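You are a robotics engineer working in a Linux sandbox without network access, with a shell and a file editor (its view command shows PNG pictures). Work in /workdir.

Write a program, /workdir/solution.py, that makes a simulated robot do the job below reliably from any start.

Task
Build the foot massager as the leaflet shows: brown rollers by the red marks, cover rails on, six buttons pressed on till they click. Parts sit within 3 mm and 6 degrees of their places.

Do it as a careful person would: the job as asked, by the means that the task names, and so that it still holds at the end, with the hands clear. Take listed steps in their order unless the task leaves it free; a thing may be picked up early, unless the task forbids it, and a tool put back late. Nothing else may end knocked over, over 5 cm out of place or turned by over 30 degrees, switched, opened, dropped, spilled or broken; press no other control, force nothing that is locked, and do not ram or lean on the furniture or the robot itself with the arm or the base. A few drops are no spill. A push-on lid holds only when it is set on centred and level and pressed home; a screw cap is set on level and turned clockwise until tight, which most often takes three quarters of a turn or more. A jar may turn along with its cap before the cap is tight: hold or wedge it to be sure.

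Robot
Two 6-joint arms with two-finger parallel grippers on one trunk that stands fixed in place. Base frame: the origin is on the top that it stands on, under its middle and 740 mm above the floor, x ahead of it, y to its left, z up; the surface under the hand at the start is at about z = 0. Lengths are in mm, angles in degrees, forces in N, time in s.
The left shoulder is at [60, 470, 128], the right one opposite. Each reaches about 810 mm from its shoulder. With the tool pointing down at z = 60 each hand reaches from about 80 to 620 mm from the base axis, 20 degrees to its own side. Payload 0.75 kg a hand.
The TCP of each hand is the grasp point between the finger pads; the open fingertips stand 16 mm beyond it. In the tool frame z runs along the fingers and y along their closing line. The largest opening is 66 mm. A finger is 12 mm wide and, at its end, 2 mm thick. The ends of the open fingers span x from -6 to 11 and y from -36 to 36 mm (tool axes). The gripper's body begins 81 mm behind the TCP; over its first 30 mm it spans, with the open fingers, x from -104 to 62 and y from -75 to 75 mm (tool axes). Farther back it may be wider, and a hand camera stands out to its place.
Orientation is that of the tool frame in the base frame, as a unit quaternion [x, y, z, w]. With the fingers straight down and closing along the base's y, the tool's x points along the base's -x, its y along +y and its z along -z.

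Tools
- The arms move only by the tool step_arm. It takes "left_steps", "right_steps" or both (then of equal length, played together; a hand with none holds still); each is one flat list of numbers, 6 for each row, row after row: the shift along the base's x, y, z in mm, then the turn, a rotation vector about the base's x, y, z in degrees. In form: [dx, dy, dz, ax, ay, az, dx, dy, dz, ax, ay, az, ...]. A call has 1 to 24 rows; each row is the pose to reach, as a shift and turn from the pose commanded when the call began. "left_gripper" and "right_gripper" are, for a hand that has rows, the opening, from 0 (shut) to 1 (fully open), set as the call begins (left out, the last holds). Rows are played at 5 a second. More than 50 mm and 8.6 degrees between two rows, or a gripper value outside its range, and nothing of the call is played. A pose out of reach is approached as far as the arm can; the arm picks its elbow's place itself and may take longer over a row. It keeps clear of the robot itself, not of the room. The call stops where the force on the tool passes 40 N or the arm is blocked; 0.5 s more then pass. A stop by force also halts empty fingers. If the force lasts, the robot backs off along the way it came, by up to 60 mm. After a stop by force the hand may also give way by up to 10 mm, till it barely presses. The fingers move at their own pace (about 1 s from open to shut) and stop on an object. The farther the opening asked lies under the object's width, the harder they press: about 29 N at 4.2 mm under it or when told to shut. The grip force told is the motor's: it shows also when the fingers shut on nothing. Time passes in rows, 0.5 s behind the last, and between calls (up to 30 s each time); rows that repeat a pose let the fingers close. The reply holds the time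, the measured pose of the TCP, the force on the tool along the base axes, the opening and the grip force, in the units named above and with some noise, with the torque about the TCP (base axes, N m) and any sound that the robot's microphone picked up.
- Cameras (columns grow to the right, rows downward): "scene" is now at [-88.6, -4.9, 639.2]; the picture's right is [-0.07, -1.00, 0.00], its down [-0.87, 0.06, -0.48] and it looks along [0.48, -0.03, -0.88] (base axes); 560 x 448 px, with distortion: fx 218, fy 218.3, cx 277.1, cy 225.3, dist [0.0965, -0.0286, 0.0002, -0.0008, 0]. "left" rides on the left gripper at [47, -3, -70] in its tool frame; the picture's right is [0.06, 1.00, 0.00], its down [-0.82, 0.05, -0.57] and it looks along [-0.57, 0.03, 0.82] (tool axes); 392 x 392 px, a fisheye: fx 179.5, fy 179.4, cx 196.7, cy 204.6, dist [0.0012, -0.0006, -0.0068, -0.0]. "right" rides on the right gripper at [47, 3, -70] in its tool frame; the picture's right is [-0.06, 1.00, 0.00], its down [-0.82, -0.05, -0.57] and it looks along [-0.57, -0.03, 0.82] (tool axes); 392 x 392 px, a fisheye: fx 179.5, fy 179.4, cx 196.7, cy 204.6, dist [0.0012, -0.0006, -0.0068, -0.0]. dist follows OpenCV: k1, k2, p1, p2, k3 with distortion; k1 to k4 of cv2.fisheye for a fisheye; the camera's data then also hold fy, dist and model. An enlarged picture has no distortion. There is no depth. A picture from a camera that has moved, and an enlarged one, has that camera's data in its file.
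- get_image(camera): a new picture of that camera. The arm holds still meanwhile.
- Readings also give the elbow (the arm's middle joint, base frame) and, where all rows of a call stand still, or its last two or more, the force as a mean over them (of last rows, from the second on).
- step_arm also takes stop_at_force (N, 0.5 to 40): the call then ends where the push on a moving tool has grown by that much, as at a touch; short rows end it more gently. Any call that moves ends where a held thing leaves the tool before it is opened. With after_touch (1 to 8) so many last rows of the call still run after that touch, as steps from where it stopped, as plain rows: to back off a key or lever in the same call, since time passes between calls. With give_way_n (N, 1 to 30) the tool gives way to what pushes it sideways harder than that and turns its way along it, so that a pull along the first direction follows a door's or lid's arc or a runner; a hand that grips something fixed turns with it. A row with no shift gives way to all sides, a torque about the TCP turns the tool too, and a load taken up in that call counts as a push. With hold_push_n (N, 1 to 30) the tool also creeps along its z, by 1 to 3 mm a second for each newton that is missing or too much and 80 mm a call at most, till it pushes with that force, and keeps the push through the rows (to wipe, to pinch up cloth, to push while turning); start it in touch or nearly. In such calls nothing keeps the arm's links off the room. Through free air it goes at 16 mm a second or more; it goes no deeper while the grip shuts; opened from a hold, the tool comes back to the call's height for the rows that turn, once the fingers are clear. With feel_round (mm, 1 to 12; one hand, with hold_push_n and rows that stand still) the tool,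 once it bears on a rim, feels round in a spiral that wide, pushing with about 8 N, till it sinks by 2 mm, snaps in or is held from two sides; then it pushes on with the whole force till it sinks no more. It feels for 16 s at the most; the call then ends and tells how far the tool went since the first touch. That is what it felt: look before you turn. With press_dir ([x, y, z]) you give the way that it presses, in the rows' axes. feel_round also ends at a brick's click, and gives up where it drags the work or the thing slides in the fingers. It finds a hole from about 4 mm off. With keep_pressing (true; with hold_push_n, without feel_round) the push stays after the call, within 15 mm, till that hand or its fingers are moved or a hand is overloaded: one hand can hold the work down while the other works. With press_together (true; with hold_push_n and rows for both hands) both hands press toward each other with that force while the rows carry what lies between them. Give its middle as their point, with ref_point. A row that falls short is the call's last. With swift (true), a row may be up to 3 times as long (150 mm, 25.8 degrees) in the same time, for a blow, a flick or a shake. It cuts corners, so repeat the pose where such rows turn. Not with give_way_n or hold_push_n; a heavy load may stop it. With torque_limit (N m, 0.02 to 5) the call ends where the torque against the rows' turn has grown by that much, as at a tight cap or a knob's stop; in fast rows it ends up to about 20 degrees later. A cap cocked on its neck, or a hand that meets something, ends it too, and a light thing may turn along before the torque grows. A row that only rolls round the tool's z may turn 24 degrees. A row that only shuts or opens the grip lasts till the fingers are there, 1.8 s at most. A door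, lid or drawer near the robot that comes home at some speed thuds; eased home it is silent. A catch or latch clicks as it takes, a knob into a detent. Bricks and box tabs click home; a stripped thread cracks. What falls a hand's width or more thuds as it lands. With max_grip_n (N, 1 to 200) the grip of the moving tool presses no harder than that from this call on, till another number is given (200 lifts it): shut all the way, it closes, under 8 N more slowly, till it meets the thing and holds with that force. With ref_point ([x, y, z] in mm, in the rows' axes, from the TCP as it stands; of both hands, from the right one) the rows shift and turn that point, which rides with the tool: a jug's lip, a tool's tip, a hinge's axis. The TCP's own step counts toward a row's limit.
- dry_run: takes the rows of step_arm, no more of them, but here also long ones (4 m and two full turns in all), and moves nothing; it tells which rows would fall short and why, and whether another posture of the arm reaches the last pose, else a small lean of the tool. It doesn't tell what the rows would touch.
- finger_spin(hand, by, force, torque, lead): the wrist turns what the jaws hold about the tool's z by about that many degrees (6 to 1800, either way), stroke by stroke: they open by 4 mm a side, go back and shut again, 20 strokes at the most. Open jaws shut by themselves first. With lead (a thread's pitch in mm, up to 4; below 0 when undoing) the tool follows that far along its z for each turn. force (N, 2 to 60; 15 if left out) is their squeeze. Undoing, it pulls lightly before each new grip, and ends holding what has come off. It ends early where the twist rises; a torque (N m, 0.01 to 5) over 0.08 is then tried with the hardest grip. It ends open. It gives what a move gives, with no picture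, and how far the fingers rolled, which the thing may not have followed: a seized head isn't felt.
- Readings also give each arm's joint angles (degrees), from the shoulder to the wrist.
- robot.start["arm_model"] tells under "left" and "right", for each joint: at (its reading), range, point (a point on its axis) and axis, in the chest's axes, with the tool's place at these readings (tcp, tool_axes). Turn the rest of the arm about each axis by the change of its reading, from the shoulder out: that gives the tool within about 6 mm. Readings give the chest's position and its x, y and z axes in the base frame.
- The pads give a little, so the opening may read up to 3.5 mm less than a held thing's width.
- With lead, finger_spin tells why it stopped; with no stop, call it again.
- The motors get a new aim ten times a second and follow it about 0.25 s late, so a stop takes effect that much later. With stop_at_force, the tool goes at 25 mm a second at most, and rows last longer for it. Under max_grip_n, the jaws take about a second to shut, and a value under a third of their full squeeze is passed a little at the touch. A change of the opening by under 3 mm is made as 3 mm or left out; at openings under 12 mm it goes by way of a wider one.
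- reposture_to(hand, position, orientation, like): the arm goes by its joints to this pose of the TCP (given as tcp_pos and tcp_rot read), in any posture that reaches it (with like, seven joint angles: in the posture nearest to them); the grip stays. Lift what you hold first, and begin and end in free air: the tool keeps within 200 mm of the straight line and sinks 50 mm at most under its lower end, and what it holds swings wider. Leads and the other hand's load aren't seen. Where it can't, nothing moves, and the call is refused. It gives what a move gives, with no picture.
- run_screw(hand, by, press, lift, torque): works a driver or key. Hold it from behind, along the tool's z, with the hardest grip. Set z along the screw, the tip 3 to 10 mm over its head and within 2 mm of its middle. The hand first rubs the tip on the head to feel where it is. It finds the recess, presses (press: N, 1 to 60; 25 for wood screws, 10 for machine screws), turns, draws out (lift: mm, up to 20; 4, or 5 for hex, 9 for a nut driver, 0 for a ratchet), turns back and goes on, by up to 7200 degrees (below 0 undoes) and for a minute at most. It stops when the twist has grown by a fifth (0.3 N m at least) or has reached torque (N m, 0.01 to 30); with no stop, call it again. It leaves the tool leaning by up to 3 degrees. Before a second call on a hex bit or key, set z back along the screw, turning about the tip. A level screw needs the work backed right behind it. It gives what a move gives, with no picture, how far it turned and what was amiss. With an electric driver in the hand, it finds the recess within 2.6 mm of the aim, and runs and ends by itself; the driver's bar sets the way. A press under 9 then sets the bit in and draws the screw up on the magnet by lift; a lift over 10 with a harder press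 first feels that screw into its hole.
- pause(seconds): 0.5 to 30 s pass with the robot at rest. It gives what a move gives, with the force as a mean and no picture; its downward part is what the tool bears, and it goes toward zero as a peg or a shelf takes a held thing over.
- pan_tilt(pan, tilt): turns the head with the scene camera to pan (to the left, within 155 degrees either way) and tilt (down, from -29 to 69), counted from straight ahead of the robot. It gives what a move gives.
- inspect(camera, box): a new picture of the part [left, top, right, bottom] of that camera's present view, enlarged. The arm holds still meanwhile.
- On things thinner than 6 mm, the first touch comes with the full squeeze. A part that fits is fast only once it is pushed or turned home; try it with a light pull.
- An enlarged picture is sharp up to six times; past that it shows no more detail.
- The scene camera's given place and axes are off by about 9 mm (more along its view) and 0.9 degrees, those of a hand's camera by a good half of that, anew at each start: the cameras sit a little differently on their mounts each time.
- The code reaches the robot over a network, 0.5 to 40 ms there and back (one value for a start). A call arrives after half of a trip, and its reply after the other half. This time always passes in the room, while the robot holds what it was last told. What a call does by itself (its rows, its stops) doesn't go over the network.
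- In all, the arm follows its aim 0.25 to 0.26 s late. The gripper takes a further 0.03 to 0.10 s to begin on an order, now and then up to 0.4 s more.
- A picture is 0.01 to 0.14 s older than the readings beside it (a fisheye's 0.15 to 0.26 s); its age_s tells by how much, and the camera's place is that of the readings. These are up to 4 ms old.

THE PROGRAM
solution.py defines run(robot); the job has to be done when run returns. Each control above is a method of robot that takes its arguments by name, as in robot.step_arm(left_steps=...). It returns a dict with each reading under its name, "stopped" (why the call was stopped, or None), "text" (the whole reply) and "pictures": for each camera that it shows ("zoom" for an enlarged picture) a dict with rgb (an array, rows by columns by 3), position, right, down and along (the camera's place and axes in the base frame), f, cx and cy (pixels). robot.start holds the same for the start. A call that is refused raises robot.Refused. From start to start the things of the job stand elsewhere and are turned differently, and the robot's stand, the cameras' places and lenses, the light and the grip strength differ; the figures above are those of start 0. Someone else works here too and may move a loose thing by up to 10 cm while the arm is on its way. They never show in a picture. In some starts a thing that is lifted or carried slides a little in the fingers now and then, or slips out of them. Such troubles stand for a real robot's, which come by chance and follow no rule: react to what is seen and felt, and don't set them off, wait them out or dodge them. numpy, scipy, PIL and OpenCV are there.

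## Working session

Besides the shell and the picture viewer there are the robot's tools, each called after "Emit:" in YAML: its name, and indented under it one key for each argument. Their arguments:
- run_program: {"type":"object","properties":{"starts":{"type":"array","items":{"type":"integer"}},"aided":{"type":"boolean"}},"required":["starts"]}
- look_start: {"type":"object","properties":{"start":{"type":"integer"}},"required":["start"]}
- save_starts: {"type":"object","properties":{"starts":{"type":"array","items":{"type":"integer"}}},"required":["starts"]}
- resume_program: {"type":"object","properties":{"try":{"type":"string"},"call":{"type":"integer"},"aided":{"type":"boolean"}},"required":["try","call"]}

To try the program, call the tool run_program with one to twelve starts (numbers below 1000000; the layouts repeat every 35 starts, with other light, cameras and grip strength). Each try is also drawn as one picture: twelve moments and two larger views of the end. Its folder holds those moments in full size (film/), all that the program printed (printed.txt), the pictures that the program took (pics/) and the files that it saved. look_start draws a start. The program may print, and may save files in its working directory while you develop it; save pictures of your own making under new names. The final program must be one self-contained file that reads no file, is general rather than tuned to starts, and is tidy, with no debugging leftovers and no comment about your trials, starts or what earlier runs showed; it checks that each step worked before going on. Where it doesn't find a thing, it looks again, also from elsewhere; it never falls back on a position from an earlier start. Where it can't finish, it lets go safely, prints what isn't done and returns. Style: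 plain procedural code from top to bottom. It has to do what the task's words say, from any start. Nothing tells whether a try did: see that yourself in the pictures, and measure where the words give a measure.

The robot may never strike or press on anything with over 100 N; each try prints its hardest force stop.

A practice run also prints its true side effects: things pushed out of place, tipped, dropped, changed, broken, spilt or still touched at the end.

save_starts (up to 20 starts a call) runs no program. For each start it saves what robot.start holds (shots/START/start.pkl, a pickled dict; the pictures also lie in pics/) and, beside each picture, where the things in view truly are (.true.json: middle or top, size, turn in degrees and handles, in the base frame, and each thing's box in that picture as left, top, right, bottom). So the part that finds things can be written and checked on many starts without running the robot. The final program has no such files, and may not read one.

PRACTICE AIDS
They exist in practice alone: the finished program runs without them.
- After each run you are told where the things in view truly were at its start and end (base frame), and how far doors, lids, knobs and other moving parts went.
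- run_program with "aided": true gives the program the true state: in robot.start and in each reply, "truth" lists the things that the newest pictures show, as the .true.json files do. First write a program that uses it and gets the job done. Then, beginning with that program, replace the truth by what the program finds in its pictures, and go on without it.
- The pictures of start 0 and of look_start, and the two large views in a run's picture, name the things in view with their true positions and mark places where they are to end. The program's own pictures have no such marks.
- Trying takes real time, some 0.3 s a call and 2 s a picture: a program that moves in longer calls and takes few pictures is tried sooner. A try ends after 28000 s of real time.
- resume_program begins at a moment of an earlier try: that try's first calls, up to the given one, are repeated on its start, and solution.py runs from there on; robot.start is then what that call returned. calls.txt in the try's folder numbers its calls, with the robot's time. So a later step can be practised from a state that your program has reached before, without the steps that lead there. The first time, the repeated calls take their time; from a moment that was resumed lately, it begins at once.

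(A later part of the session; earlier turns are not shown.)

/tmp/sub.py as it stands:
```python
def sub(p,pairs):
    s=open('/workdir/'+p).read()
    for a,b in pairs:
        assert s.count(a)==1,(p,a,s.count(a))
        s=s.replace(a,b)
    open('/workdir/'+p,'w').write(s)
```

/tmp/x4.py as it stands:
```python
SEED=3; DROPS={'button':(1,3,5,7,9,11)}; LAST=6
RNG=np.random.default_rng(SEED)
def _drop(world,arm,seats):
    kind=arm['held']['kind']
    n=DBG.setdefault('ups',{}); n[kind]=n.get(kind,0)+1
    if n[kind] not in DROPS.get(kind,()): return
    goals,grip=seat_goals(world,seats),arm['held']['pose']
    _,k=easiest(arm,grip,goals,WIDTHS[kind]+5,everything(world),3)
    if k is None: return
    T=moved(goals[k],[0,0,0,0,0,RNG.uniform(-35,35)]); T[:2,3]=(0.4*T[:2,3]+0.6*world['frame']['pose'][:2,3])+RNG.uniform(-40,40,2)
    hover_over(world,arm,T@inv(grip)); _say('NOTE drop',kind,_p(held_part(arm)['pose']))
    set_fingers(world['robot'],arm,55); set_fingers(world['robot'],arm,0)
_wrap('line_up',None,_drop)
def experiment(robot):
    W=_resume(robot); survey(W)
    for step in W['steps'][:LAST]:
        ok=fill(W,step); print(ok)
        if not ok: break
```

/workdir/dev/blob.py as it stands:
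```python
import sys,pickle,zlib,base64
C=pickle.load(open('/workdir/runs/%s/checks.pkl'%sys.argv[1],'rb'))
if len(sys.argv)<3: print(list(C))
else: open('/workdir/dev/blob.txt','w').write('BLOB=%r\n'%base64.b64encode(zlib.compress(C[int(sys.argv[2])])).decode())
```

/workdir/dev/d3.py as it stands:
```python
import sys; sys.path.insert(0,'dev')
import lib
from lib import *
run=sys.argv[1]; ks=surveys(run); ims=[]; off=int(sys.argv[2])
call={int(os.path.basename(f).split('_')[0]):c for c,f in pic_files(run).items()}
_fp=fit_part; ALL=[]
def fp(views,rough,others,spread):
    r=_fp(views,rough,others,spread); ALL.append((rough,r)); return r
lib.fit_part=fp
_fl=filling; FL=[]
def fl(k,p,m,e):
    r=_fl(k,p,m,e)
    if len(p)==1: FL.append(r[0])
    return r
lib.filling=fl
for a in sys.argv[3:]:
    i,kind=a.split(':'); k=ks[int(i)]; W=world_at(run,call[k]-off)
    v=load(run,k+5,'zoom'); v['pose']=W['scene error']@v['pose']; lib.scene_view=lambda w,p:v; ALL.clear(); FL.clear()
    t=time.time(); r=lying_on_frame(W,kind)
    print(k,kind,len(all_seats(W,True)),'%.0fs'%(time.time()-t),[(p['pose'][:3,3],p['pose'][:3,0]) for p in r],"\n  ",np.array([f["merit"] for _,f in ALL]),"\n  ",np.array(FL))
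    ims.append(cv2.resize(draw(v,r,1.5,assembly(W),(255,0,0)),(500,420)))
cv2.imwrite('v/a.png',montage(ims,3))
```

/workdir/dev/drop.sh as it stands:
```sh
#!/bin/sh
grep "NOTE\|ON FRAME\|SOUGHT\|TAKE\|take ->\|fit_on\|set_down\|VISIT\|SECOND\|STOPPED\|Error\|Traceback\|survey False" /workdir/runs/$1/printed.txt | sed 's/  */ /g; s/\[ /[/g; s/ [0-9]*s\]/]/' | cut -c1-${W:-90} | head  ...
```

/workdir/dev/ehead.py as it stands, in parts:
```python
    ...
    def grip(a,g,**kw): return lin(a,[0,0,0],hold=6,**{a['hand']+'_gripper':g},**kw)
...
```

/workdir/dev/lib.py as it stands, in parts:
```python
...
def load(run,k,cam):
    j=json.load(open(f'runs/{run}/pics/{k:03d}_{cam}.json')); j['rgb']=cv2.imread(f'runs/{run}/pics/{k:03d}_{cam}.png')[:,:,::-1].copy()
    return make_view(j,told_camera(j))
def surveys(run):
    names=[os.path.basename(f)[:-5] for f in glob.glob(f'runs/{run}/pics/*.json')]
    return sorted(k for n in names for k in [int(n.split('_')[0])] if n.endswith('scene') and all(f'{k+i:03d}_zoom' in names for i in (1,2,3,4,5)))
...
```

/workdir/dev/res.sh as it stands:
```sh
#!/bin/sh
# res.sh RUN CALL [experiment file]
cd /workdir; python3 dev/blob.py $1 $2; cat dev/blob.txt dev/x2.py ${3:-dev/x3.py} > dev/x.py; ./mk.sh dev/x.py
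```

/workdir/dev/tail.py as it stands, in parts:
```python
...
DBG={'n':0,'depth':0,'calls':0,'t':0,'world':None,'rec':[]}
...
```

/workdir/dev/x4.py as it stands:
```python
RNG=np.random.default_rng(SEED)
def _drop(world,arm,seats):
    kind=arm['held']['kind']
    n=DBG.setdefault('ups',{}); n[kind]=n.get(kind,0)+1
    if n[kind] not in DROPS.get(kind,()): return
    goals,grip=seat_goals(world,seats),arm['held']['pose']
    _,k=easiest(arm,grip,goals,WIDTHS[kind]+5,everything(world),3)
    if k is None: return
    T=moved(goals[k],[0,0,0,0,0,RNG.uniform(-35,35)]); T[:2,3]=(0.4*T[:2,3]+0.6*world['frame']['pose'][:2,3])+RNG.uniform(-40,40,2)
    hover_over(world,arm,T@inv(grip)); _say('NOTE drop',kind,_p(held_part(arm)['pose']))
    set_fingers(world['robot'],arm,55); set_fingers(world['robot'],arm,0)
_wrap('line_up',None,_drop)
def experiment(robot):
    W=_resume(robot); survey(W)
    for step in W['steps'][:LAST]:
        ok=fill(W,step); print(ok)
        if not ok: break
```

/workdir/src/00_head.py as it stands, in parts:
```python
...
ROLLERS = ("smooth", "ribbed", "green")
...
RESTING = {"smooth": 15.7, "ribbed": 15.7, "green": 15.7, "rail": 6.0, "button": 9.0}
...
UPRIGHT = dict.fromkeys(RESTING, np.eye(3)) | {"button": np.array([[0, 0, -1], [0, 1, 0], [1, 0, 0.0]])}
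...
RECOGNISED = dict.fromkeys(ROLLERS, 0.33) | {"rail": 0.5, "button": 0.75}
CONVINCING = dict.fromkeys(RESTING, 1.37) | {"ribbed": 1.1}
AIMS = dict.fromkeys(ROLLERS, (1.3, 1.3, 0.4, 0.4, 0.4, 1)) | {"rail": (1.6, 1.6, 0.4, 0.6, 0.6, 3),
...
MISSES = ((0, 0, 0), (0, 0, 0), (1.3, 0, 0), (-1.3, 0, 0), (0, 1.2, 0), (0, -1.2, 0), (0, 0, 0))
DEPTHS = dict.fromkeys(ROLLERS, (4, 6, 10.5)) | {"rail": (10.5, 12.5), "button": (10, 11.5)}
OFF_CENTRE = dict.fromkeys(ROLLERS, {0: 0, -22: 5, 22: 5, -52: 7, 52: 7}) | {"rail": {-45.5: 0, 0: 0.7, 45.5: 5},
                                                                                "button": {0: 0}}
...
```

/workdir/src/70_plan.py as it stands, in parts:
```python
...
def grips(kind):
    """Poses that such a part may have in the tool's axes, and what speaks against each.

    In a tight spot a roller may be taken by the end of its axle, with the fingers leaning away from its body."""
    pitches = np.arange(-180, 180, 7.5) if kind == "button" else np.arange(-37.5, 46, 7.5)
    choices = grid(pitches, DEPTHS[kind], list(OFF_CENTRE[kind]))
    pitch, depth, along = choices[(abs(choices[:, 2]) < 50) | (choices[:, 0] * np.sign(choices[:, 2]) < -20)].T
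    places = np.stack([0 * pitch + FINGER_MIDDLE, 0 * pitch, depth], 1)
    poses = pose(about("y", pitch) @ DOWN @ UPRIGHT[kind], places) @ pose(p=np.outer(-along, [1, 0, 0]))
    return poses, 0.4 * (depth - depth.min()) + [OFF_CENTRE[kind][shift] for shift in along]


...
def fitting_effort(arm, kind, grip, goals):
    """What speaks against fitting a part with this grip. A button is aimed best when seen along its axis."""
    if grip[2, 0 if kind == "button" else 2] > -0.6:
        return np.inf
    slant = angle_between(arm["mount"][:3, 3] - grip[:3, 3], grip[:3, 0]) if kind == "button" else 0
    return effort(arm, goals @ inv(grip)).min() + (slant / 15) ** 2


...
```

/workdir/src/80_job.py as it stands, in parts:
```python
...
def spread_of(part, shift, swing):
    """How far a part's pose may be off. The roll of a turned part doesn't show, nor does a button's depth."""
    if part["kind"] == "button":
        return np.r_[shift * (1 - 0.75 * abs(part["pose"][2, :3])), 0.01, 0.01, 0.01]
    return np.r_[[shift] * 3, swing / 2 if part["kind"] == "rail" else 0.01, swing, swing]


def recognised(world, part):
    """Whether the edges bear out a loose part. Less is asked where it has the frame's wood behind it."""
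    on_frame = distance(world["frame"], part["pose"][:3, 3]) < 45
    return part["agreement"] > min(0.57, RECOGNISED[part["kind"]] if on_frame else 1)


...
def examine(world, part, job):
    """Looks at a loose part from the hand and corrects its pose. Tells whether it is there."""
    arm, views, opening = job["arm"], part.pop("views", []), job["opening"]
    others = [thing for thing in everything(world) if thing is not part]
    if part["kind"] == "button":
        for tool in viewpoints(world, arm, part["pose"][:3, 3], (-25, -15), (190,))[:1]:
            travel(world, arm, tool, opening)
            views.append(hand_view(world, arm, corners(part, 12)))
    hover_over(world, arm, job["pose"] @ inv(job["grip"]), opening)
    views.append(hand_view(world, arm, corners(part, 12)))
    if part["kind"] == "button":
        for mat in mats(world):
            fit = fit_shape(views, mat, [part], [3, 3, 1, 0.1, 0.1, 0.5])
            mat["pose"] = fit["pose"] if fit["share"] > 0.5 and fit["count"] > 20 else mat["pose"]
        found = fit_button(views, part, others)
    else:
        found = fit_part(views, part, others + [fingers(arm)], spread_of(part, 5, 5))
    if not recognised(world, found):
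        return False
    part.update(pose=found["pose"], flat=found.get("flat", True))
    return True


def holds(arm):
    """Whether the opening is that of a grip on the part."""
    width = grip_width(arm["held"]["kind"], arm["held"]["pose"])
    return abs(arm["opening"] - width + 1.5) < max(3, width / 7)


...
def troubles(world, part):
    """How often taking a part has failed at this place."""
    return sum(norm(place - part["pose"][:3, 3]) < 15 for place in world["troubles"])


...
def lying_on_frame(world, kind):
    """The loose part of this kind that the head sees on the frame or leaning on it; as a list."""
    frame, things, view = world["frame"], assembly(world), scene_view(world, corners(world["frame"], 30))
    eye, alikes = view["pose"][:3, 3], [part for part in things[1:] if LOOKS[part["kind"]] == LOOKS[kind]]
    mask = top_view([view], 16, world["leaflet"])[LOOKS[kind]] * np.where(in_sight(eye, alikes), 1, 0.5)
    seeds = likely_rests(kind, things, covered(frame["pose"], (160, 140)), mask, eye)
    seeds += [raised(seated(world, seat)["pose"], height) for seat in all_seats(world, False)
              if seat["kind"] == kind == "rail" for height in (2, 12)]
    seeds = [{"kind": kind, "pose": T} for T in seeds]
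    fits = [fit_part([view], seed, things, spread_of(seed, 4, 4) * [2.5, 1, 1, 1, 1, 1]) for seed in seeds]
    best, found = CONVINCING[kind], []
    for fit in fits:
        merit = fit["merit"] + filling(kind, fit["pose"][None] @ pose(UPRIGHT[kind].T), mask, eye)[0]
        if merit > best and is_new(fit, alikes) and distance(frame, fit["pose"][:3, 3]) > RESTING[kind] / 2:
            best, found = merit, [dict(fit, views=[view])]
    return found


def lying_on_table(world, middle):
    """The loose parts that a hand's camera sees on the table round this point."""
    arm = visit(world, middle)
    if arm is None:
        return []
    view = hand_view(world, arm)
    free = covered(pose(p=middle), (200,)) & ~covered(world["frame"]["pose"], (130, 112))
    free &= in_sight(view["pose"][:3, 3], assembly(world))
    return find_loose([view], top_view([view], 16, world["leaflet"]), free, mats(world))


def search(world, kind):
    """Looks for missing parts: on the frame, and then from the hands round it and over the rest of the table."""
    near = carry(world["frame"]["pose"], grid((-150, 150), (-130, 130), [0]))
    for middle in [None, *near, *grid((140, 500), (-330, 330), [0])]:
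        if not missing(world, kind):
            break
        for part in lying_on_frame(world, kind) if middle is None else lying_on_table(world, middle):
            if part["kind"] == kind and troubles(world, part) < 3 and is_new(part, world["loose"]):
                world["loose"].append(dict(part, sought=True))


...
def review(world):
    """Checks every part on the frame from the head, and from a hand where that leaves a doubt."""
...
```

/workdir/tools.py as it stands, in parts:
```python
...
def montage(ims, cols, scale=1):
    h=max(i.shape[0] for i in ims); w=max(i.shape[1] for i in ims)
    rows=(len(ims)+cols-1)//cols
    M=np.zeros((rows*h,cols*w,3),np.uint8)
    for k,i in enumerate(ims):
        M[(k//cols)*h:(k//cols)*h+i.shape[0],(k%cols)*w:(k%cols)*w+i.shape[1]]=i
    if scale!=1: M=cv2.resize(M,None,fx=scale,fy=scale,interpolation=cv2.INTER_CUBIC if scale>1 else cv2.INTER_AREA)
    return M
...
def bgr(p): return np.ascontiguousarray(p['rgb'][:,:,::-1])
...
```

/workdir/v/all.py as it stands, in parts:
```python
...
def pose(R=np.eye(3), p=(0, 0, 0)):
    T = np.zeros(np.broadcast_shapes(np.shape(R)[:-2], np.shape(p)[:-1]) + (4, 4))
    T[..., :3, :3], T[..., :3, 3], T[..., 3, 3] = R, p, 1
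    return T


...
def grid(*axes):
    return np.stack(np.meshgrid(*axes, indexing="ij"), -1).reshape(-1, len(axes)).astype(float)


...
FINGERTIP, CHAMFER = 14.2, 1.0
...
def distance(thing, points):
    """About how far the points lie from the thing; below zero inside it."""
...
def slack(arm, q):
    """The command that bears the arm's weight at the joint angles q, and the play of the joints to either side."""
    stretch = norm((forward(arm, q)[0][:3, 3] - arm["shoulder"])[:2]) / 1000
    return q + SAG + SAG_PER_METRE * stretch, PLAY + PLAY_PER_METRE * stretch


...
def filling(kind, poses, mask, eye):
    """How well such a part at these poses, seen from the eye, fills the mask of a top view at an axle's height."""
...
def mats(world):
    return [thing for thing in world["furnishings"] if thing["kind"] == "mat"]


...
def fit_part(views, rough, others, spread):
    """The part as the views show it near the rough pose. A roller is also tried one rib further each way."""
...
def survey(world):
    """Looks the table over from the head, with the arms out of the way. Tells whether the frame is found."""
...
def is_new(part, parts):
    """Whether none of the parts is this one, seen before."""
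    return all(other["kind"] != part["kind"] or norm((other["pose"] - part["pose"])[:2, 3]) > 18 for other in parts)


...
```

```bash
cd /workdir; N=400 dev/drop.sh 032_start159 | grep -v VISIT | head -70;  python3 - <<'E'
import sys; sys.path.insert(0,'dev')
from lib import *
run='032_start159'; ks=surveys(run); print(len(ks))
ims=[cv2.resize(bgr(load(run,k+5,'zoom')),(375,320)) for k in ks[1:8]+ks[-1:]]
cv2.imwrite('v/a.png',montage(ims,4))
E
```

```text
[6] TAKE button (329.3 -379.4 17.0|0 0)
[19] take -> ('right', 'direct', 'cost 1.7', 'tilt 22', 'open', 19.8)
[24] NOTE drop button (354.4 -18.7 102.0|-85 1)
[27] fit_on -> False
[27] set_down -> False False
[35] ON FRAME button [('(357.0 -19.2 50.2|-152 0)', '0.95')]
[35] SOUGHT button (357.0 -19.2 50.2|-152 0)
[35] TAKE button (357.0 -19.2 50.2|-152 0)
[52] take -> ('right', 'relay', 'cost 4.4', 'tilt 6', 'open', 19.5)
[68] set_down -> True (150.2 0.7 9.0|0 0)
[68] TAKE button (256.5 -429.8 9.0|0 0)
[83] take -> ('right', 'direct', 'cost 1.8', 'tilt 22', 'open', 19.8)
[109] NOTE drop button (336.6 -45.3 97.5|-22 0)
[112] fit_on -> False
[112] set_down -> False False
[120] ON FRAME button []
[143] TAKE button (431.6 -379.4 17.0|0 0)
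[157] take -> ('right', 'direct', 'cost 1.9', 'tilt 15', 'open', 19.8)
[190] fit_on -> True
[190] TAKE button (481.6 -379.4 17.0|0 0)
[204] take -> ('right', 'direct', 'cost 1.9', 'tilt 22', 'open', 19.8)
[206] NOTE drop button (342.9 -20.4 96.0|-53 0)
[209] fit_on -> False
[209] set_down -> False False
[217] ON FRAME button [('(396.7 -4.8 43.2|-118 0)', '0.86')]
[240] SOUGHT button (396.7 -4.8 43.2|-118 0)
[240] TAKE button (396.7 -4.8 43.2|-118 0)
[251] take -> None
[261] ON FRAME button [('(396.3 -4.8 43.7|-108 0)', '0.86')]
[284] SOUGHT button (396.3 -4.8 43.7|-108 0)
[284] TAKE button (396.3 -4.8 43.7|-108 0)
[302] take -> None
[311] ON FRAME button [('(397.3 -5.2 42.6|-16 0)', '0.81')]
[334] SOUGHT button (397.3 -5.2 42.6|-16 0)
[334] TAKE button (397.3 -5.2 42.6|-16 0)
[345] take -> None
[355] ON FRAME button [('(397.6 -5.2 42.1|156 0)', '0.79')]
[378] SOUGHT button (555.1 2.0 9.0|0 0)
[378] TAKE button (370.2 -407.1 9.0|0 0)
[394] take -> ('right', 'relay', 'cost 4.6', 'tilt 9', 'open', 19.8)
[408] set_down -> True (108.6 100.1 9.0|0 0)
[408] TAKE button (108.6 100.1 9.0|0 0)
[424] take -> ('right', 'direct', 'cost 1.9', 'tilt 22', 'open', 19.8)
[456] fit_on -> True
[456] TAKE button (150.3 -0.1 9.0|0 0)
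[474] take -> ('right', 'direct', 'cost 2.0', 'tilt 15', 'open', 19.8)
[476] NOTE drop button (274.6 -21.9 97.8|-167 0)
[479] fit_on -> False
[479] set_down -> False False
[487] ON FRAME button [('(396.6 -5.2 43.1|-116 0)', '0.81')]
[510] TAKE button (160.4 -384.3 9.0|0 0)
[524] take -> ('right', 'direct', 'cost 5.3', 'tilt 38', 'open', 19.8)
[561] fit_on -> True
[573] ON FRAME button [('(395.7 -5.3 44.1|145 0)', '0.85')]
[604] ON FRAME button [('(396.3 -5.3 43.5|75 0)', '0.86')]
[635] ON FRAME button [('(395.4 -5.3 44.6|171 0)', '0.83')]
[666] ON FRAME button [('(396.3 -5.3 43.4|174 0)', '0.85')]
[697] ON FRAME button [('(395.9 -5.3 43.9|-43 0)', '0.85')]
[728] ON FRAME button [('(395.4 -5.3 44.6|71 0)', '0.82')]
[759] ON FRAME button [('(396.2 -5.4 43.5|-103 0)', '0.85')]
[790] ON FRAME button [('(396.2 -5.3 43.6|-16 0)', '0.84')]
[821] ON FRAME button [('(396.3 -5.3 43.5|153 0)', '0.85')]
[852] ON FRAME button [('(395.6 -5.4 44.2|151 0)', '0.83')]
[883] ON FRAME button [('(396.1 -5.3 43.7|-0 0)', '0.84')]
[914] ON FRAME button [('(396.1 -5.3 43.6|-105 0)', '0.83')]
[945] ON FRAME button [('(396.2 -5.3 43.5|-175 0)', '0.83')]
[976] ON FRAME button [('(395.7 -5.3 44.2|1 0)', '0.83')]
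[1007] ON FRAME button [('(395.8 -5.3 44.0|81 0)', '0.83')]
[1038] ON FRAME button [('(396.1 -5.3 43.7|129 0)', '0.84')]
24
```

View /workdir/v/a.png

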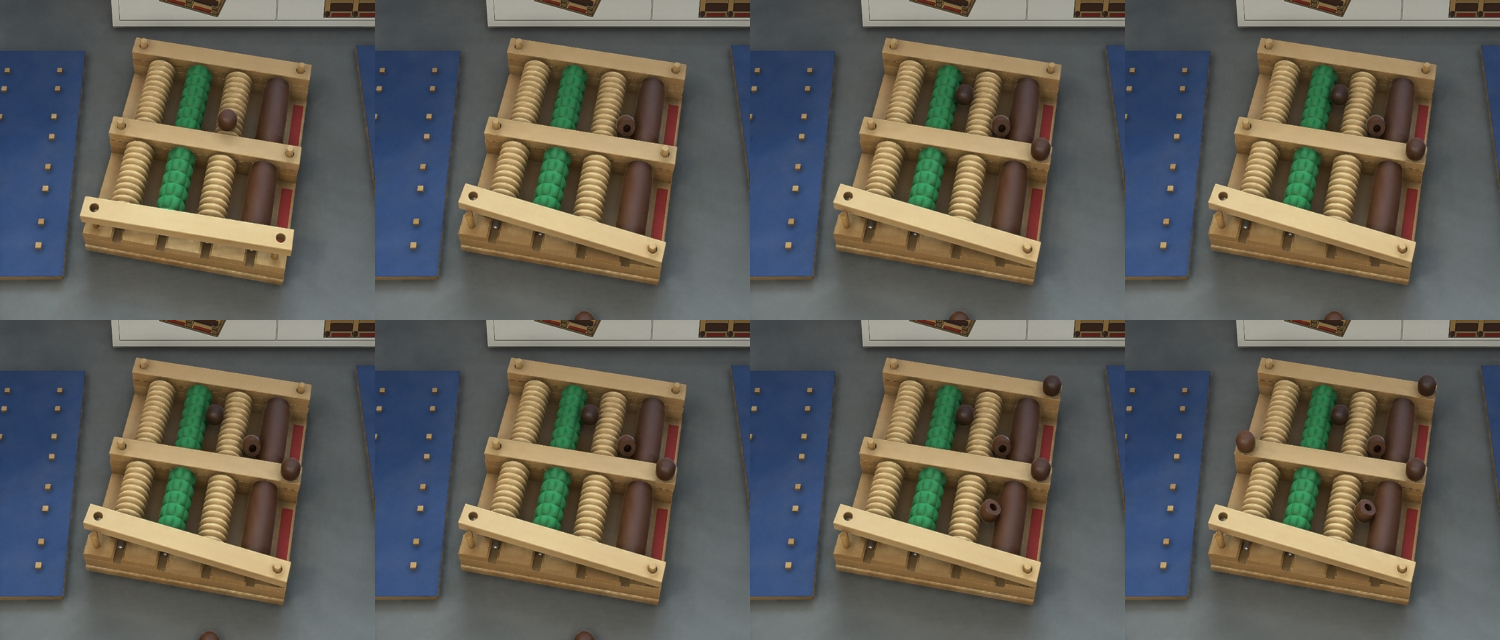

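```bash
cd /workdir && OMP_NUM_THREADS=1 python3 dev/d3.py 032_start159 631 1:button 2:button 7:button 0:button; awk -F'[][ ]+' '$2>=240 && $2<=345' runs/032_start159/printed.txt | grep -v "VISIT\|frame\|survey\|^\[261\|^\[311" | sed 's/  */ /g; s/\[ /[/g; s/ [0-9]*s\]/]/' | cut -c1-120
```

```text
716 button 11 2s [(array([357.72, -19.02,  49.27]), array([0., 0., 1.]))] 
   [0.98 0.98 0.93 0.34 0.46 0.46 0.34 0.31 0.41 0.34 0.35 0.34 0.7  0.29 0.23 0.62 0.23 0.6  0.27 0.56] 
   [ 1.    1.    1.    0.48  0.41  0.44  0.48  0.4   0.43  0.48  0.48  0.4   0.05  0.36 -0.06  0.01  0.02 -0.01 -0.03  0.08]
803 button 11 2s [] 
   [0.61 0.62 0.65 0.44 0.38 0.48 0.52 0.6  0.21 0.45 0.34 0.33 0.45 0.45 0.39 0.44 0.6  0.27 0.4  0.64] 
   [ 0.65  0.71  0.65  0.48  0.48  0.43  0.42  0.02  0.42  0.48  0.4   0.48  0.43  0.48  0.41  0.4   0.05 -0.    0.41  0.72]
1178 button 13 2s [(array([397.02,  -5.35,  42.62]), array([0., 0., 1.]))] 
   [0.75 0.81 0.74 0.73 0.73 0.65 0.76 0.81 0.69 0.79 0.   1.25 0.45 0.39 0.44 0.   0.46 0.38 0.92 0.51] 
   [0.95 0.95 0.66 0.95 0.66 0.6  0.56 0.56 0.66 0.95 0.49 0.47 0.48 0.44 0.43 0.47 0.4  0.4  0.49 0.42]
687 button 11 2s [] 
   [0.46 0.35 0.33 0.48 0.48 0.33 0.25 0.37 0.36 0.49 0.51 0.23 0.38 0.21 0.63 0.34 0.28 0.26 0.39 0.58] 
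   [ 0.43  0.48  0.47  0.44  0.43  0.47  0.41  0.43  0.41  0.44  0.06 -0.01  0.48 -0.06  0.01  0.47 -0.05  0.43  0.43 -0.01]
[240] SOUGHT button (396.7 -4.8 43.2|-118 0)
[240] TAKE button (396.7 -4.8 43.2|-118 0)
[246] f111_button (396.3 -5.0 43.6|-141 0) moved [-0.43 -0.15 0.46 0. -0. -0. ] agr 0.75
[246] f112_button (394.7 -4.8 42.3|165 90) moved [-2.04 0.07 -0.88 -119.28 15.7 119.27] agr 0.80
[251] f113_button (393.9 -4.5 42.0|165 90) moved [-0.74 0.25 -0.34 -0. 0. 0. ] agr 0.57
[251] take -> None
[284] SOUGHT button (396.3 -4.8 43.7|-108 0)
[284] TAKE button (396.3 -4.8 43.7|-108 0)
[290] f138_button (396.1 -4.8 43.6|-119 0) moved [-0.26 -0.02 -0.13 0. -0. -0. ] agr 0.77
[290] f139_button (394.5 -4.6 42.3|165 90) moved [-1.84 0.18 -1.4 -119.28 15.7 119.27] agr 0.81
[294] f140_button (393.4 -3.9 40.9|165 90) moved [-1.08 0.77 -1.41 -0. 0. 0. ] agr 0.79
[298] settle False [0.05 0.75 -0.84 -0.22 1.42 -0.32]
[301] settle False [1.13 -2.06 7.79 -1.47 0.07 -0.68]
[302] take -> None
[334] SOUGHT button (397.3 -5.2 42.6|-16 0)
[334] TAKE button (397.3 -5.2 42.6|-16 0)
[340] f165_button (396.7 -5.1 43.4|-148 0) moved [-0.57 0.08 0.81 0. -0. -0. ] agr 0.75
[340] f166_button (395.1 -5.1 42.4|165 90) moved [-2.21 0.12 -0.13 -119.27 15.7 119.28] agr 0.78
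[345] f167_button (393.6 -3.6 40.9|165 90) moved [-1.45 1.45 -1.5 0. -0. 0. ] agr 0.51
[345] take -> None
```

```bash
cd /workdir && python3 - <<'E'
import sys; sys.path.insert(0,'/tmp')
from sub import sub
sub('src/00_head.py',[('''{"ribbed": 1.1}''','''{"ribbed": 1.1, "button": 1.15}'''),
('''DEPTHS = dict.fromkeys(ROLLERS, (4, 6, 10.5)) | {"rail": (10.5, 12.5), "button": (10, 11.5)}
''','''DEPTHS = dict.fromkeys(ROLLERS, {4: 0, 6: 0.8, 10.5: 2.6}) | {"rail": {10.5: 0, 12.5: 0.8},
                                                               "button": {10: 0, 11.5: 0.6, 15: 9}}
''')])
sub('src/70_plan.py',[('grid(pitches, DEPTHS[kind], list(','grid(pitches, list(DEPTHS[kind]), list('),
('''    return poses, 0.4 * (depth - depth.min()) + [OFF_CENTRE[kind][shift] for shift in along]
''','''    return poses, np.array([DEPTHS[kind][a] + OFF_CENTRE[kind][b] for a, b in zip(depth, along)])
'''),
('''    if grip[2, 0 if kind == "button" else 2] > -0.6:
''','''    if grip[2, 0 if kind == "button" else 2] > -0.6 or kind == "button" and grip[2, 3] > FINGERTIP:
''')])
sub('src/80_job.py',[('''def recognised(world, part):
    """Whether the edges bear out a loose part. Less is asked where it has the frame's wood behind it."""
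    on_frame = distance(world["frame"], part["pose"][:3, 3]) < 45
    return part["agreement"] > min(0.57, RECOGNISED[part["kind"]] if on_frame else 1)
''','''def on_frame(world, part):
    return part["pose"][2, 3] > 25 and distance(world["frame"], part["pose"][:3, 3]) < 50


def recognised(world, part):
    """Whether the edges bear out a loose part. Less is asked where it has the frame's wood behind it."""
    return part["agreement"] > (0.35 if on_frame(world, part) else 0.57)
'''),
('''    """Looks at a loose part from the hand and corrects its pose. Tells whether it is there."""
''','''    """Looks at a loose part from the hand and corrects its pose. Tells whether it is there.

    A button that has fallen on the frame is taken for a ball, whichever way round it lies."""
'''),
('''    if part["kind"] == "button":
        for mat in mats(world):''','''    if part["kind"] == "button" and not on_frame(world, part):
        for mat in mats(world):'''),
('''flat=found.get("flat", True))''','''flat=found.get("flat", False))'''),
('''< max(3, width / 7)''','''< max(3.5, width / 7)''')])
E
grep -n '"flat"' src/*.py; python3 dev/blob.py 032_start159; python3 dev/blob.py 029_start153
```

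```text
src/70_plan.py:66:    return part["kind"] != "button" or part["pose"][2, 0] > 0.995 and part.get("flat", True)
src/80_job.py:45:    part.update(pose=found["pose"], flat=found.get("flat", False))
[6, 35, 68, 143, 190, 240, 284, 334, 378, 408, 456, 510, 561, 596, 627, 658, 689, 720, 751, 782, 813, 844, 875, 906, 937, 968, 999, 1030]
[53, 89, 131, 175, 220, 263, 309, 353, 407, 492, 620, 726, 769, 811, 853, 903, 954]
```

```bash
cd /workdir && python3 - <<'E'
import sys; sys.path.insert(0,'/tmp')
from sub import sub
s=open('src/80_job.py').read()
a=s.index('    best, found = CONVINCING[kind], []'); b=s.index('def lying_on_table')
s=s[:a]+'''    found = []
    for fit in fits:
        merit = fit["merit"] + filling(kind, fit["pose"][None] @ pose(UPRIGHT[kind].T), mask, eye)[0]
        sunk = distance(frame, fit["pose"][:3, 3]) < RESTING[kind] / 2
        if merit > CONVINCING[kind] and is_new(fit, alikes) and not sunk:
            found.append(dict(fit, views=[view], merit=merit - 0.15 * troubles(world, fit)))
    return sorted(found, key=lambda fit: -fit["merit"])[:1]


'''+s[b:]
s=s.replace('''part["kind"] == kind and troubles(world, part) < 3 and is_new(part, world["loose"])''','''part["kind"] == kind and is_new(part, world["loose"])''')
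open('src/80_job.py','w').write(s)
sub('dev/x4.py',[("survey(W)","review(W)"),("def experiment(robot):","_search=search\ndef search(w,k):\n    DBG['ns']=DBG.get('ns',0)+1\n    if DBG['ns']>LIMIT: raise ValueError('enough')\n    _search(w,k)\ndef experiment(robot):")])
E
(echo "SEED=3; DROPS={'button':(1,3,5,7,9,11)}; LAST=6; LIMIT=12"; cat dev/x4.py) > /tmp/x4.py; dev/res.sh 029_start153 726 /tmp/x4.py
```

```text
(no output)
```

Emit:
resume_program:
  try: "029_start153"
  call: 726

```text
start 153: the program ran to its end; ended at 2880 s after 974 calls; force stops 0; side effects: none; picture: runs/033_start153/film.png
truly, at the start (base frame, mm): roller frame middle [293.0, -7.0, 29.0], turned 179.0 degrees; smooth foot roller middle [392.0, 270.0, 23.0], turned -95.0 degrees; ribbed foot roller middle [232.0, 297.0, 23.0], turned -54.0 degrees; knobbed foot roller middle [458.0, 264.0, 23.0], turned -95.0 degrees; ribbed foot roller middle [325.0, 276.0, 23.0], turned -95.0 degrees; smooth foot roller middle [323.0, -200.0, 23.0], turned -90.0 degrees; ribbed foot roller middle [455.0, -200.0, 23.0], turned -90.0 degrees; knobbed foot roller middle [170.0, -252.0, 19.0], turned -15.0 degrees; ribbed foot roller middle [389.0, -200.0, 23.0], turned -90.0 degrees; cover rail middle [366.0, 353.0, 14.0], turned -95.0 degrees; cover rail middle [370.0, 404.0, 14.0], turned -95.0 degrees; cover rail middle [355.0, -281.0, 14.0], turned -90.0 degrees; wooden button middle [166.0, -338.0, 9.0], turned -147.0 degrees; wooden button middle [280.0, -333.0, 17.0], turned -90.0 degrees; wooden button middle [330.0, -333.0, 17.0], turned -90.0 degrees; wooden button middle [380.0, -333.0, 17.0], turned -90.0 degrees
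truly, at the end (base frame, mm): roller frame middle [292.0, -7.0, 29.0], turned 180.0 degrees; smooth foot roller middle [237.0, 62.0, 31.0], turned 180.0 degrees; ribbed foot roller middle [348.0, 16.0, 31.0], turned 180.0 degrees; knobbed foot roller middle [347.0, -29.0, 31.0], turned 0.0 degrees; ribbed foot roller middle [237.0, 17.0, 31.0], turned 180.0 degrees; smooth foot roller middle [348.0, 63.0, 31.0], turned 0.0 degrees; ribbed foot roller middle [347.0, -76.0, 31.0], turned 180.0 degrees; knobbed foot roller middle [235.0, -29.0, 31.0], turned 180.0 degrees; ribbed foot roller middle [235.0, -76.0, 31.0], turned 0.0 degrees; cover rail middle [292.0, -6.0, 42.0], turned 180.0 degrees; cover rail middle [403.0, -7.0, 42.0], turned 0.0 degrees; cover rail middle [180.0, -6.0, 42.0], turned 0.0 degrees; wooden button middle [402.0, -100.0, 57.0], turned 73.0 degrees; wooden button middle [318.0, 39.0, 38.0], turned -11.0 degrees; wooden button middle [180.0, -99.0, 57.0], turned -95.0 degrees; wooden button middle [181.0, 87.0, 57.0], turned -91.0 degrees
               ^^^^^^^^^^^^^^^^^^^^^^^^^^
ValueError: enough
                                                                                                                                                                                                                                                                                                                                                                                                                                                                                                                                                                                                                                                                                                                                                                                                                                                                                                                                                                                                                                                                                                                                                                                                                                                                                                    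                                                                                                                                                                                                                                                                                                                                                                                                                                                                                                                                                                                                                                                                                                                                                                                                                                                                                                                                                                                                                                                                                                                                                                                            
left: ['button'] real 1189 s, cpu 348
```

```bash
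cd /workdir; N=400 dev/drop.sh 033_start153 | grep -v VISIT | head -80;  python3 - <<'E'
import sys; sys.path.insert(0,'dev')
from lib import *
run='033_start153'; ks=surveys(run); print(len(ks))
ims=[cv2.resize(bgr(load(run,k+5,'zoom')),(375,320)) for k in ks[1:8]+ks[-1:]]
cv2.imwrite('v/a.png',montage(ims,4))
E
```

```text
[7] TAKE button (281.9 -332.0 17.0|0 0)
[20] take -> ('right', 'direct', 'cost 1.7', 'tilt 22', 'open', 19.7)
[22] NOTE drop button (229.7 -19.6 99.2|147 0)
[25] fit_on -> False
[25] set_down -> False False
[33] ON FRAME button [('(223.3 -3.5 42.8|-76 0)', '1.66')]
[33] SOUGHT button (223.3 -3.5 42.8|-76 0)
[33] TAKE button (223.3 -3.5 42.8|-76 0)
[48] take -> ('right', 'relay', 'cost 4.2', 'tilt 8', 'open', 19.4)
[59] set_down -> True (409.1 -379.5 9.0|0 0)
[59] TAKE button (331.8 -332.0 17.0|0 0)
[72] take -> ('right', 'direct', 'cost 1.7', 'tilt 22', 'open', 19.4)
[101] fit_on -> True
[101] TAKE button (381.8 -332.0 17.0|0 0)
[113] take -> ('right', 'direct', 'cost 1.8', 'tilt 22', 'open', 19.4)
[115] NOTE drop button (307.2 -48.7 99.8|145 0)
[118] fit_on -> False
[118] set_down -> False False
[126] ON FRAME button [('(315.4 -51.5 53.0|130 0)', '1.65')]
[126] SOUGHT button (315.4 -51.5 53.0|130 0)
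[126] TAKE button (315.4 -51.5 53.0|130 0)
[131] take -> None
[139] ON FRAME button [('(315.0 -51.4 53.4|-14 0)', '1.53')]
[139] SOUGHT button (315.0 -51.4 53.4|-14 0)
[139] TAKE button (315.0 -51.4 53.4|-14 0)
[158] take -> ('right', 'relay', 'cost 4.1', 'tilt 1', 'open', 17.3)
[173] set_down -> True (130.2 0.4 9.0|0 0)
[173] TAKE button (415.5 -396.8 9.0|0 0)
[187] take -> ('right', 'relay', 'cost 11.7', 'tilt 30', 'open', 19.7)
[200] set_down -> True (490.0 -419.9 10.5|105 90)
[200] TAKE button (167.8 -336.1 9.0|0 0)
[215] take -> ('right', 'direct', 'cost 1.8', 'tilt 21', 'open', 19.4)
[254] fit_on -> True
[254] TAKE button (130.2 0.4 9.0|0 0)
[273] take -> ('right', 'relay', 'cost 9.2', 'tilt 0', 'open', 19.4)
[286] set_down -> True (429.5 -420.3 10.5|45 90)
[286] TAKE button (431.7 -332.0 17.0|0 0)
[300] take -> ('right', 'direct', 'cost 1.9', 'tilt 21', 'open', 19.4)
[302] NOTE drop button (267.9 -23.7 99.2|128 1)
[305] fit_on -> False
[305] set_down -> False False
[313] ON FRAME button [('(264.5 -7.3 43.2|-147 0)', '1.68')]
[313] SOUGHT button (264.5 -7.3 43.2|-147 0)
[313] TAKE button (264.5 -7.3 43.2|-147 0)
[337] take -> None
[346] ON FRAME button [('(261.6 -7.4 44.8|-65 0)', '1.56')]
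[346] SOUGHT button (261.6 -7.4 44.8|-65 0)
[346] TAKE button (261.6 -7.4 44.8|-65 0)
[362] take -> ('left', 'relay', 'cost 12.9', 'tilt 7', 'open', 19.7)
[372] set_down -> True (293.1 180.4 9.0|0 0)
[372] TAKE button (293.1 180.4 9.0|0 0)
[386] take -> ('left', 'relay', 'cost 11.7', 'tilt 30', 'open', 19.7)
[398] set_down -> True (249.7 180.4 10.5|30 90)
[398] TAKE button (430.7 -422.1 9.0|0 0)
[412] take -> ('right', 'relay', 'cost 6.6', 'tilt 29', 'open', 19.4)
[428] set_down -> True (170.3 198.7 9.0|0 0)
[428] TAKE button (170.3 198.7 9.0|0 0)
[447] take -> ('left', 'direct', 'cost 1.6', 'tilt 22', 'open', 19.4)
[479] fit_on -> True
[479] TAKE button (493.9 -424.6 9.0|0 0)
[496] take -> ('right', 'relay', 'cost 6.9', 'tilt 29', 'open', 19.7)
[509] set_down -> True (430.4 -419.5 9.0|0 0)
[509] TAKE button (430.4 -419.5 9.0|0 0)
[523] take -> ('right', 'direct', 'cost 1.9', 'tilt 23', 'open', 19.7)
[525] NOTE drop button (286.7 -40.8 98.5|-81 0)
[528] fit_on -> False
[528] set_down -> False False
[536] ON FRAME button [('(263.4 -50.4 49.2|13 0)', '1.66')]
[536] SOUGHT button (263.4 -50.4 49.2|13 0)
[536] TAKE button (263.4 -50.4 49.2|13 0)
[552] take -> ('right', 'relay', 'cost 5.1', 'tilt 16', 'open', 21.3)
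[564] set_down -> True (429.8 -419.6 9.0|0 0)
[564] TAKE button (248.7 177.1 9.0|0 0)
[579] take -> ('left', 'relay', 'cost 6.8', 'tilt 29', 'open', 19.4)
[592] set_down -> True (169.7 -199.5 9.0|0 0)
[592] TAKE button (169.7 -199.5 9.0|0 0)
[608] take -> ('right', 'direct', 'cost 1.8', 'tilt 22', 'open', 19.4)
[636] fit_on -> True
[636] TAKE button (429.8 -419.6 9.0|0 0)
[648] take -> ('right', 'direct', 'cost 2.0', 'tilt 22', 'open', 21.3)
14
```

View /workdir/v/a.png

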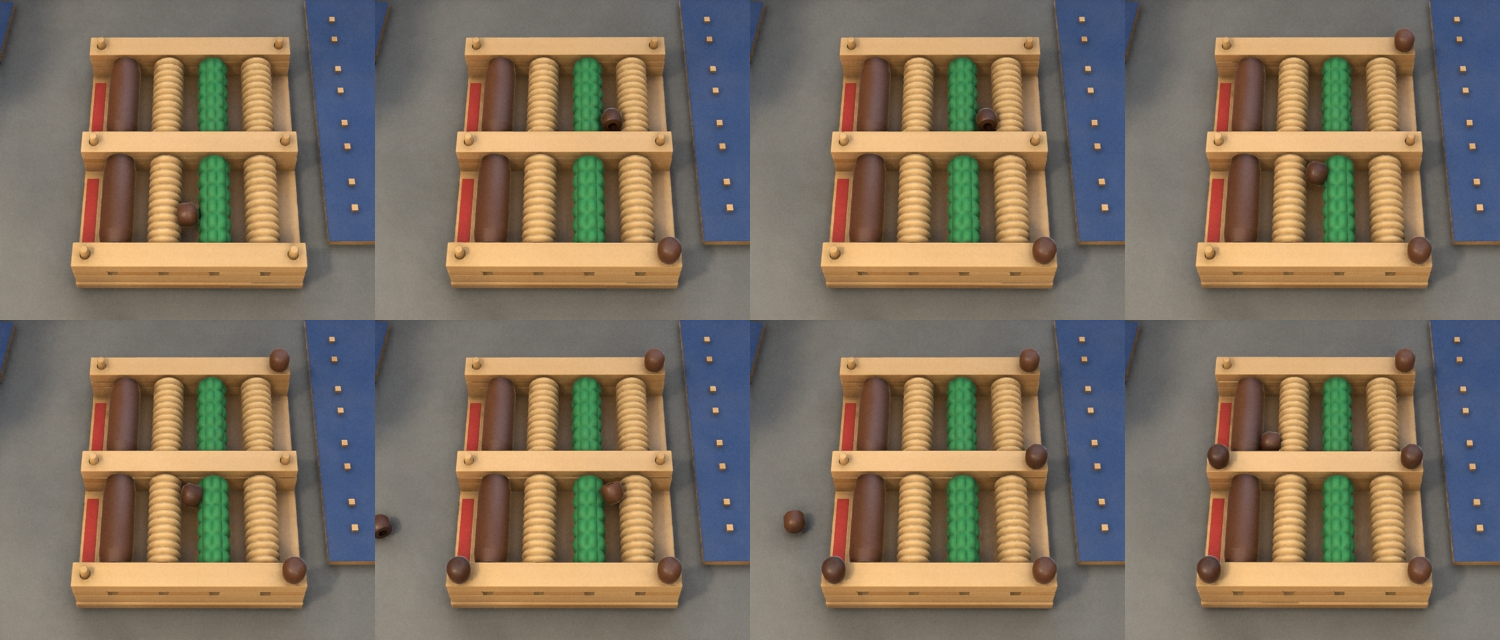

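```bash
cd /workdir && N=400 dev/drop.sh 033_start153 | grep -v VISIT | tail -n +80 | head -40; OMP_NUM_THREADS=1 python3 dev/d3.py 033_start153 726 -1:button -3:button
```

```text
[648] take -> ('right', 'direct', 'cost 2.0', 'tilt 22', 'open', 21.3)
[666] set_down -> True (70.0 141.4 9.0|0 0)
[666] TAKE button (70.0 141.4 9.0|0 0)
[686] take -> ('left', 'relay', 'cost 7.5', 'tilt 30', 'open', 20.2)
[699] set_down -> True (291.0 161.1 9.0|0 0)
[699] TAKE button (291.0 161.1 9.0|0 0)
[714] take -> ('left', 'relay', 'cost 11.8', 'tilt 30', 'open', 20.0)
[728] set_down -> True (250.0 139.5 10.5|-165 90)
[728] TAKE button (484.1 -332.0 17.0|0 0)
[738] take -> None
[746] TAKE button (253.7 139.2 9.0|0 0)
[761] take -> ('left', 'relay', 'cost 7.0', 'tilt 29', 'open', 19.4)
[777] set_down -> True (289.7 159.6 9.0|0 0)
[777] TAKE button (289.7 159.6 9.0|0 0)
[793] take -> ('left', 'direct', 'cost 1.8', 'tilt 22', 'open', 19.7)
[795] NOTE drop button (347.0 50.1 100.1|174 0)
[798] fit_on -> False
[798] set_down -> False False
[806] ON FRAME button [('(314.0 38.0 49.9|-38 0)', '1.64')]
[806] SOUGHT button (314.0 38.0 49.9|-38 0)
[806] TAKE button (314.0 38.0 49.9|-38 0)
[825] STOPPED stopped in row 4 (left hand): the held thing left the tool; the commanded po
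[828] take -> None
[837] ON FRAME button [('(321.8 38.7 37.4|107 0)', '1.37')]
[837] SOUGHT button (321.8 38.7 37.4|107 0)
[837] TAKE button (464.1 -247.1 17.0|0 0)
[849] take -> ('right', 'direct', 'cost 2.1', 'tilt 22', 'open', 19.4)
[882] fit_on -> True
[882] TAKE button (321.8 38.7 37.4|107 0)
[898] take -> None
[907] ON FRAME button [('(322.9 -5.3 38.5|173 0)', '1.26')]
[907] SOUGHT button (322.9 -5.3 38.5|173 0)
[907] TAKE button (322.9 -5.3 38.5|173 0)
[912] take -> None
[920] ON FRAME button [('(316.2 36.5 54.0|-90 0)', '1.20')]
[920] SOUGHT button (316.2 36.5 54.0|-90 0)
[920] TAKE button (316.2 36.5 54.0|-90 0)
[936] take -> None
[946] ON FRAME button [('(312.7 36.9 51.7|86 0)', '1.02')]
[946] SOUGHT button (312.7 36.9 51.7|86 0)
1754 button 16 3s [(array([324.11,  38.62,  35.1 ]), array([0., 0., 1.]))] 
   [0.57 0.55 0.58 0.32 0.41 0.25 0.4  0.46 1.23 0.27 0.5  0.   0.   0.   1.05 0.21 1.   0.59 0.41 0.41] 
   [ 0.77  0.78  0.78  0.45  0.45  0.52  0.48 -0.03  0.5   0.38  0.8   0.5   0.5   0.5   0.5   0.27  0.5   0.48  0.48  0.48]
1699 button 16 2s [(array([316.05,  36.79,  54.65]), array([-0.,  0.,  1.]))] 
   [0.57 0.5  0.25 0.36 0.25 0.6  0.34 0.31 0.29 0.4  0.19 1.23 0.   0.   0.   1.04 1.   0.33 0.   1.06] 
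   [0.74 0.74 0.65 0.64 0.4  0.74 0.66 0.39 0.3  0.36 0.4  0.5  0.5  0.5  0.5  0.5  0.5  0.48 0.47 0.48]
```

```bash
cd /workdir && python3 - <<'E'
import sys; sys.path.insert(0,'/tmp')
from sub import sub
sub('src/80_job.py',[('''    if part["kind"] == "button" and not on_frame(world, part):
        for mat in mats(world):''','''    if on_frame(world, part):
        found = fit_part(views, part, others, np.r_[7, 7, 7, spread_of(part, 7, 5)[3:]])
    elif part["kind"] == "button":
        for mat in mats(world):''')])
E
(echo "SEED=5; DROPS={'ribbed':(1,3,6,8),'green':(1,3),'smooth':(2,)}; LAST=4; LIMIT=14"; cat dev/x4.py) > /tmp/x4.py; dev/res.sh 029_start153 53 /tmp/x4.py
```

```text
(no output)
```

Emit:
resume_program:
  try: "029_start153"
  call: 53

```text
start 153: the program ran to its end; ended at 1603 s after 736 calls; force stops 0; side effects: none; picture: runs/034_start153/film.png
truly, at the start (base frame, mm): roller frame middle [293.0, -7.0, 29.0], turned 179.0 degrees; smooth foot roller middle [392.0, 270.0, 23.0], turned -95.0 degrees; ribbed foot roller middle [232.0, 297.0, 23.0], turned -54.0 degrees; knobbed foot roller middle [458.0, 264.0, 23.0], turned -95.0 degrees; ribbed foot roller middle [325.0, 276.0, 23.0], turned -95.0 degrees; smooth foot roller middle [323.0, -200.0, 23.0], turned -90.0 degrees; ribbed foot roller middle [455.0, -200.0, 23.0], turned -90.0 degrees; knobbed foot roller middle [170.0, -252.0, 19.0], turned -15.0 degrees; ribbed foot roller middle [389.0, -200.0, 23.0], turned -90.0 degrees; cover rail middle [366.0, 353.0, 14.0], turned -95.0 degrees; cover rail middle [370.0, 404.0, 14.0], turned -95.0 degrees; cover rail middle [355.0, -281.0, 14.0], turned -90.0 degrees; wooden button middle [166.0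, -338.0, 9.0], turned -147.0 degrees; wooden button middle [280.0, -333.0, 17.0], turned -90.0 degrees; wooden button middle [330.0, -333.0, 17.0], turned -90.0 degrees; wooden button middle [380.0, -333.0, 17.0], turned -90.0 degrees
truly, at the end (base frame, mm): roller frame middle [292.0, -8.0, 29.0], turned 179.0 degrees; smooth foot roller middle [237.0, 62.0, 31.0], turned 179.0 degrees; ribbed foot roller middle [348.0, 13.0, 31.0], turned -1.0 degrees; knobbed foot roller middle [346.0, -32.0, 31.0], turned -1.0 degrees; ribbed foot roller middle [237.0, 17.0, 31.0], turned 179.0 degrees; smooth foot roller middle [349.0, 59.0, 31.0], turned -1.0 degrees; ribbed foot roller middle [332.0, -83.0, 40.0], turned 168.0 degrees; knobbed foot roller middle [236.0, -30.0, 31.0], turned 178.0 degrees; ribbed foot roller middle [234.0, -76.0, 31.0], turned -2.0 degrees; cover rail middle [365.0, 353.0, 14.0], turned -95.0 degrees; cover rail middle [370.0, 404.0, 14.0], turned -95.0 degrees; cover rail middle [355.0, -281.0, 14.0], turned -90.0 degrees; wooden button middle [166.0, -338.0, 9.0], turned -147.0 degrees; wooden button middle [280.0, -333.0, 17.0], turned -90.0 degrees; wooden button middle [330.0, -333.0, 17.0], turned -90.0 degrees; wooden button middle [380.0, -333.0, 17.0], turned -90.0 degrees
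                                                                                                                                                                                                                                                                                                                                                                                                                                                                                                                                                                                                                                                                                                                                                                                                                                                                                                                                                                                                                                                                                                                                                                                                                                                                                                                                                                                                                                                                                                                                                                                                                                                                                                                                                                                                                                                                                                                                                                                                                                                                                                                                                                                                                                                                                                                                                                                                                                                                          
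left: ['ribbed', 'rail', 'rail', 'rail', 'button', 'button', 'button', 'button', 'button', 'button'] real 980 s, cpu 398
```

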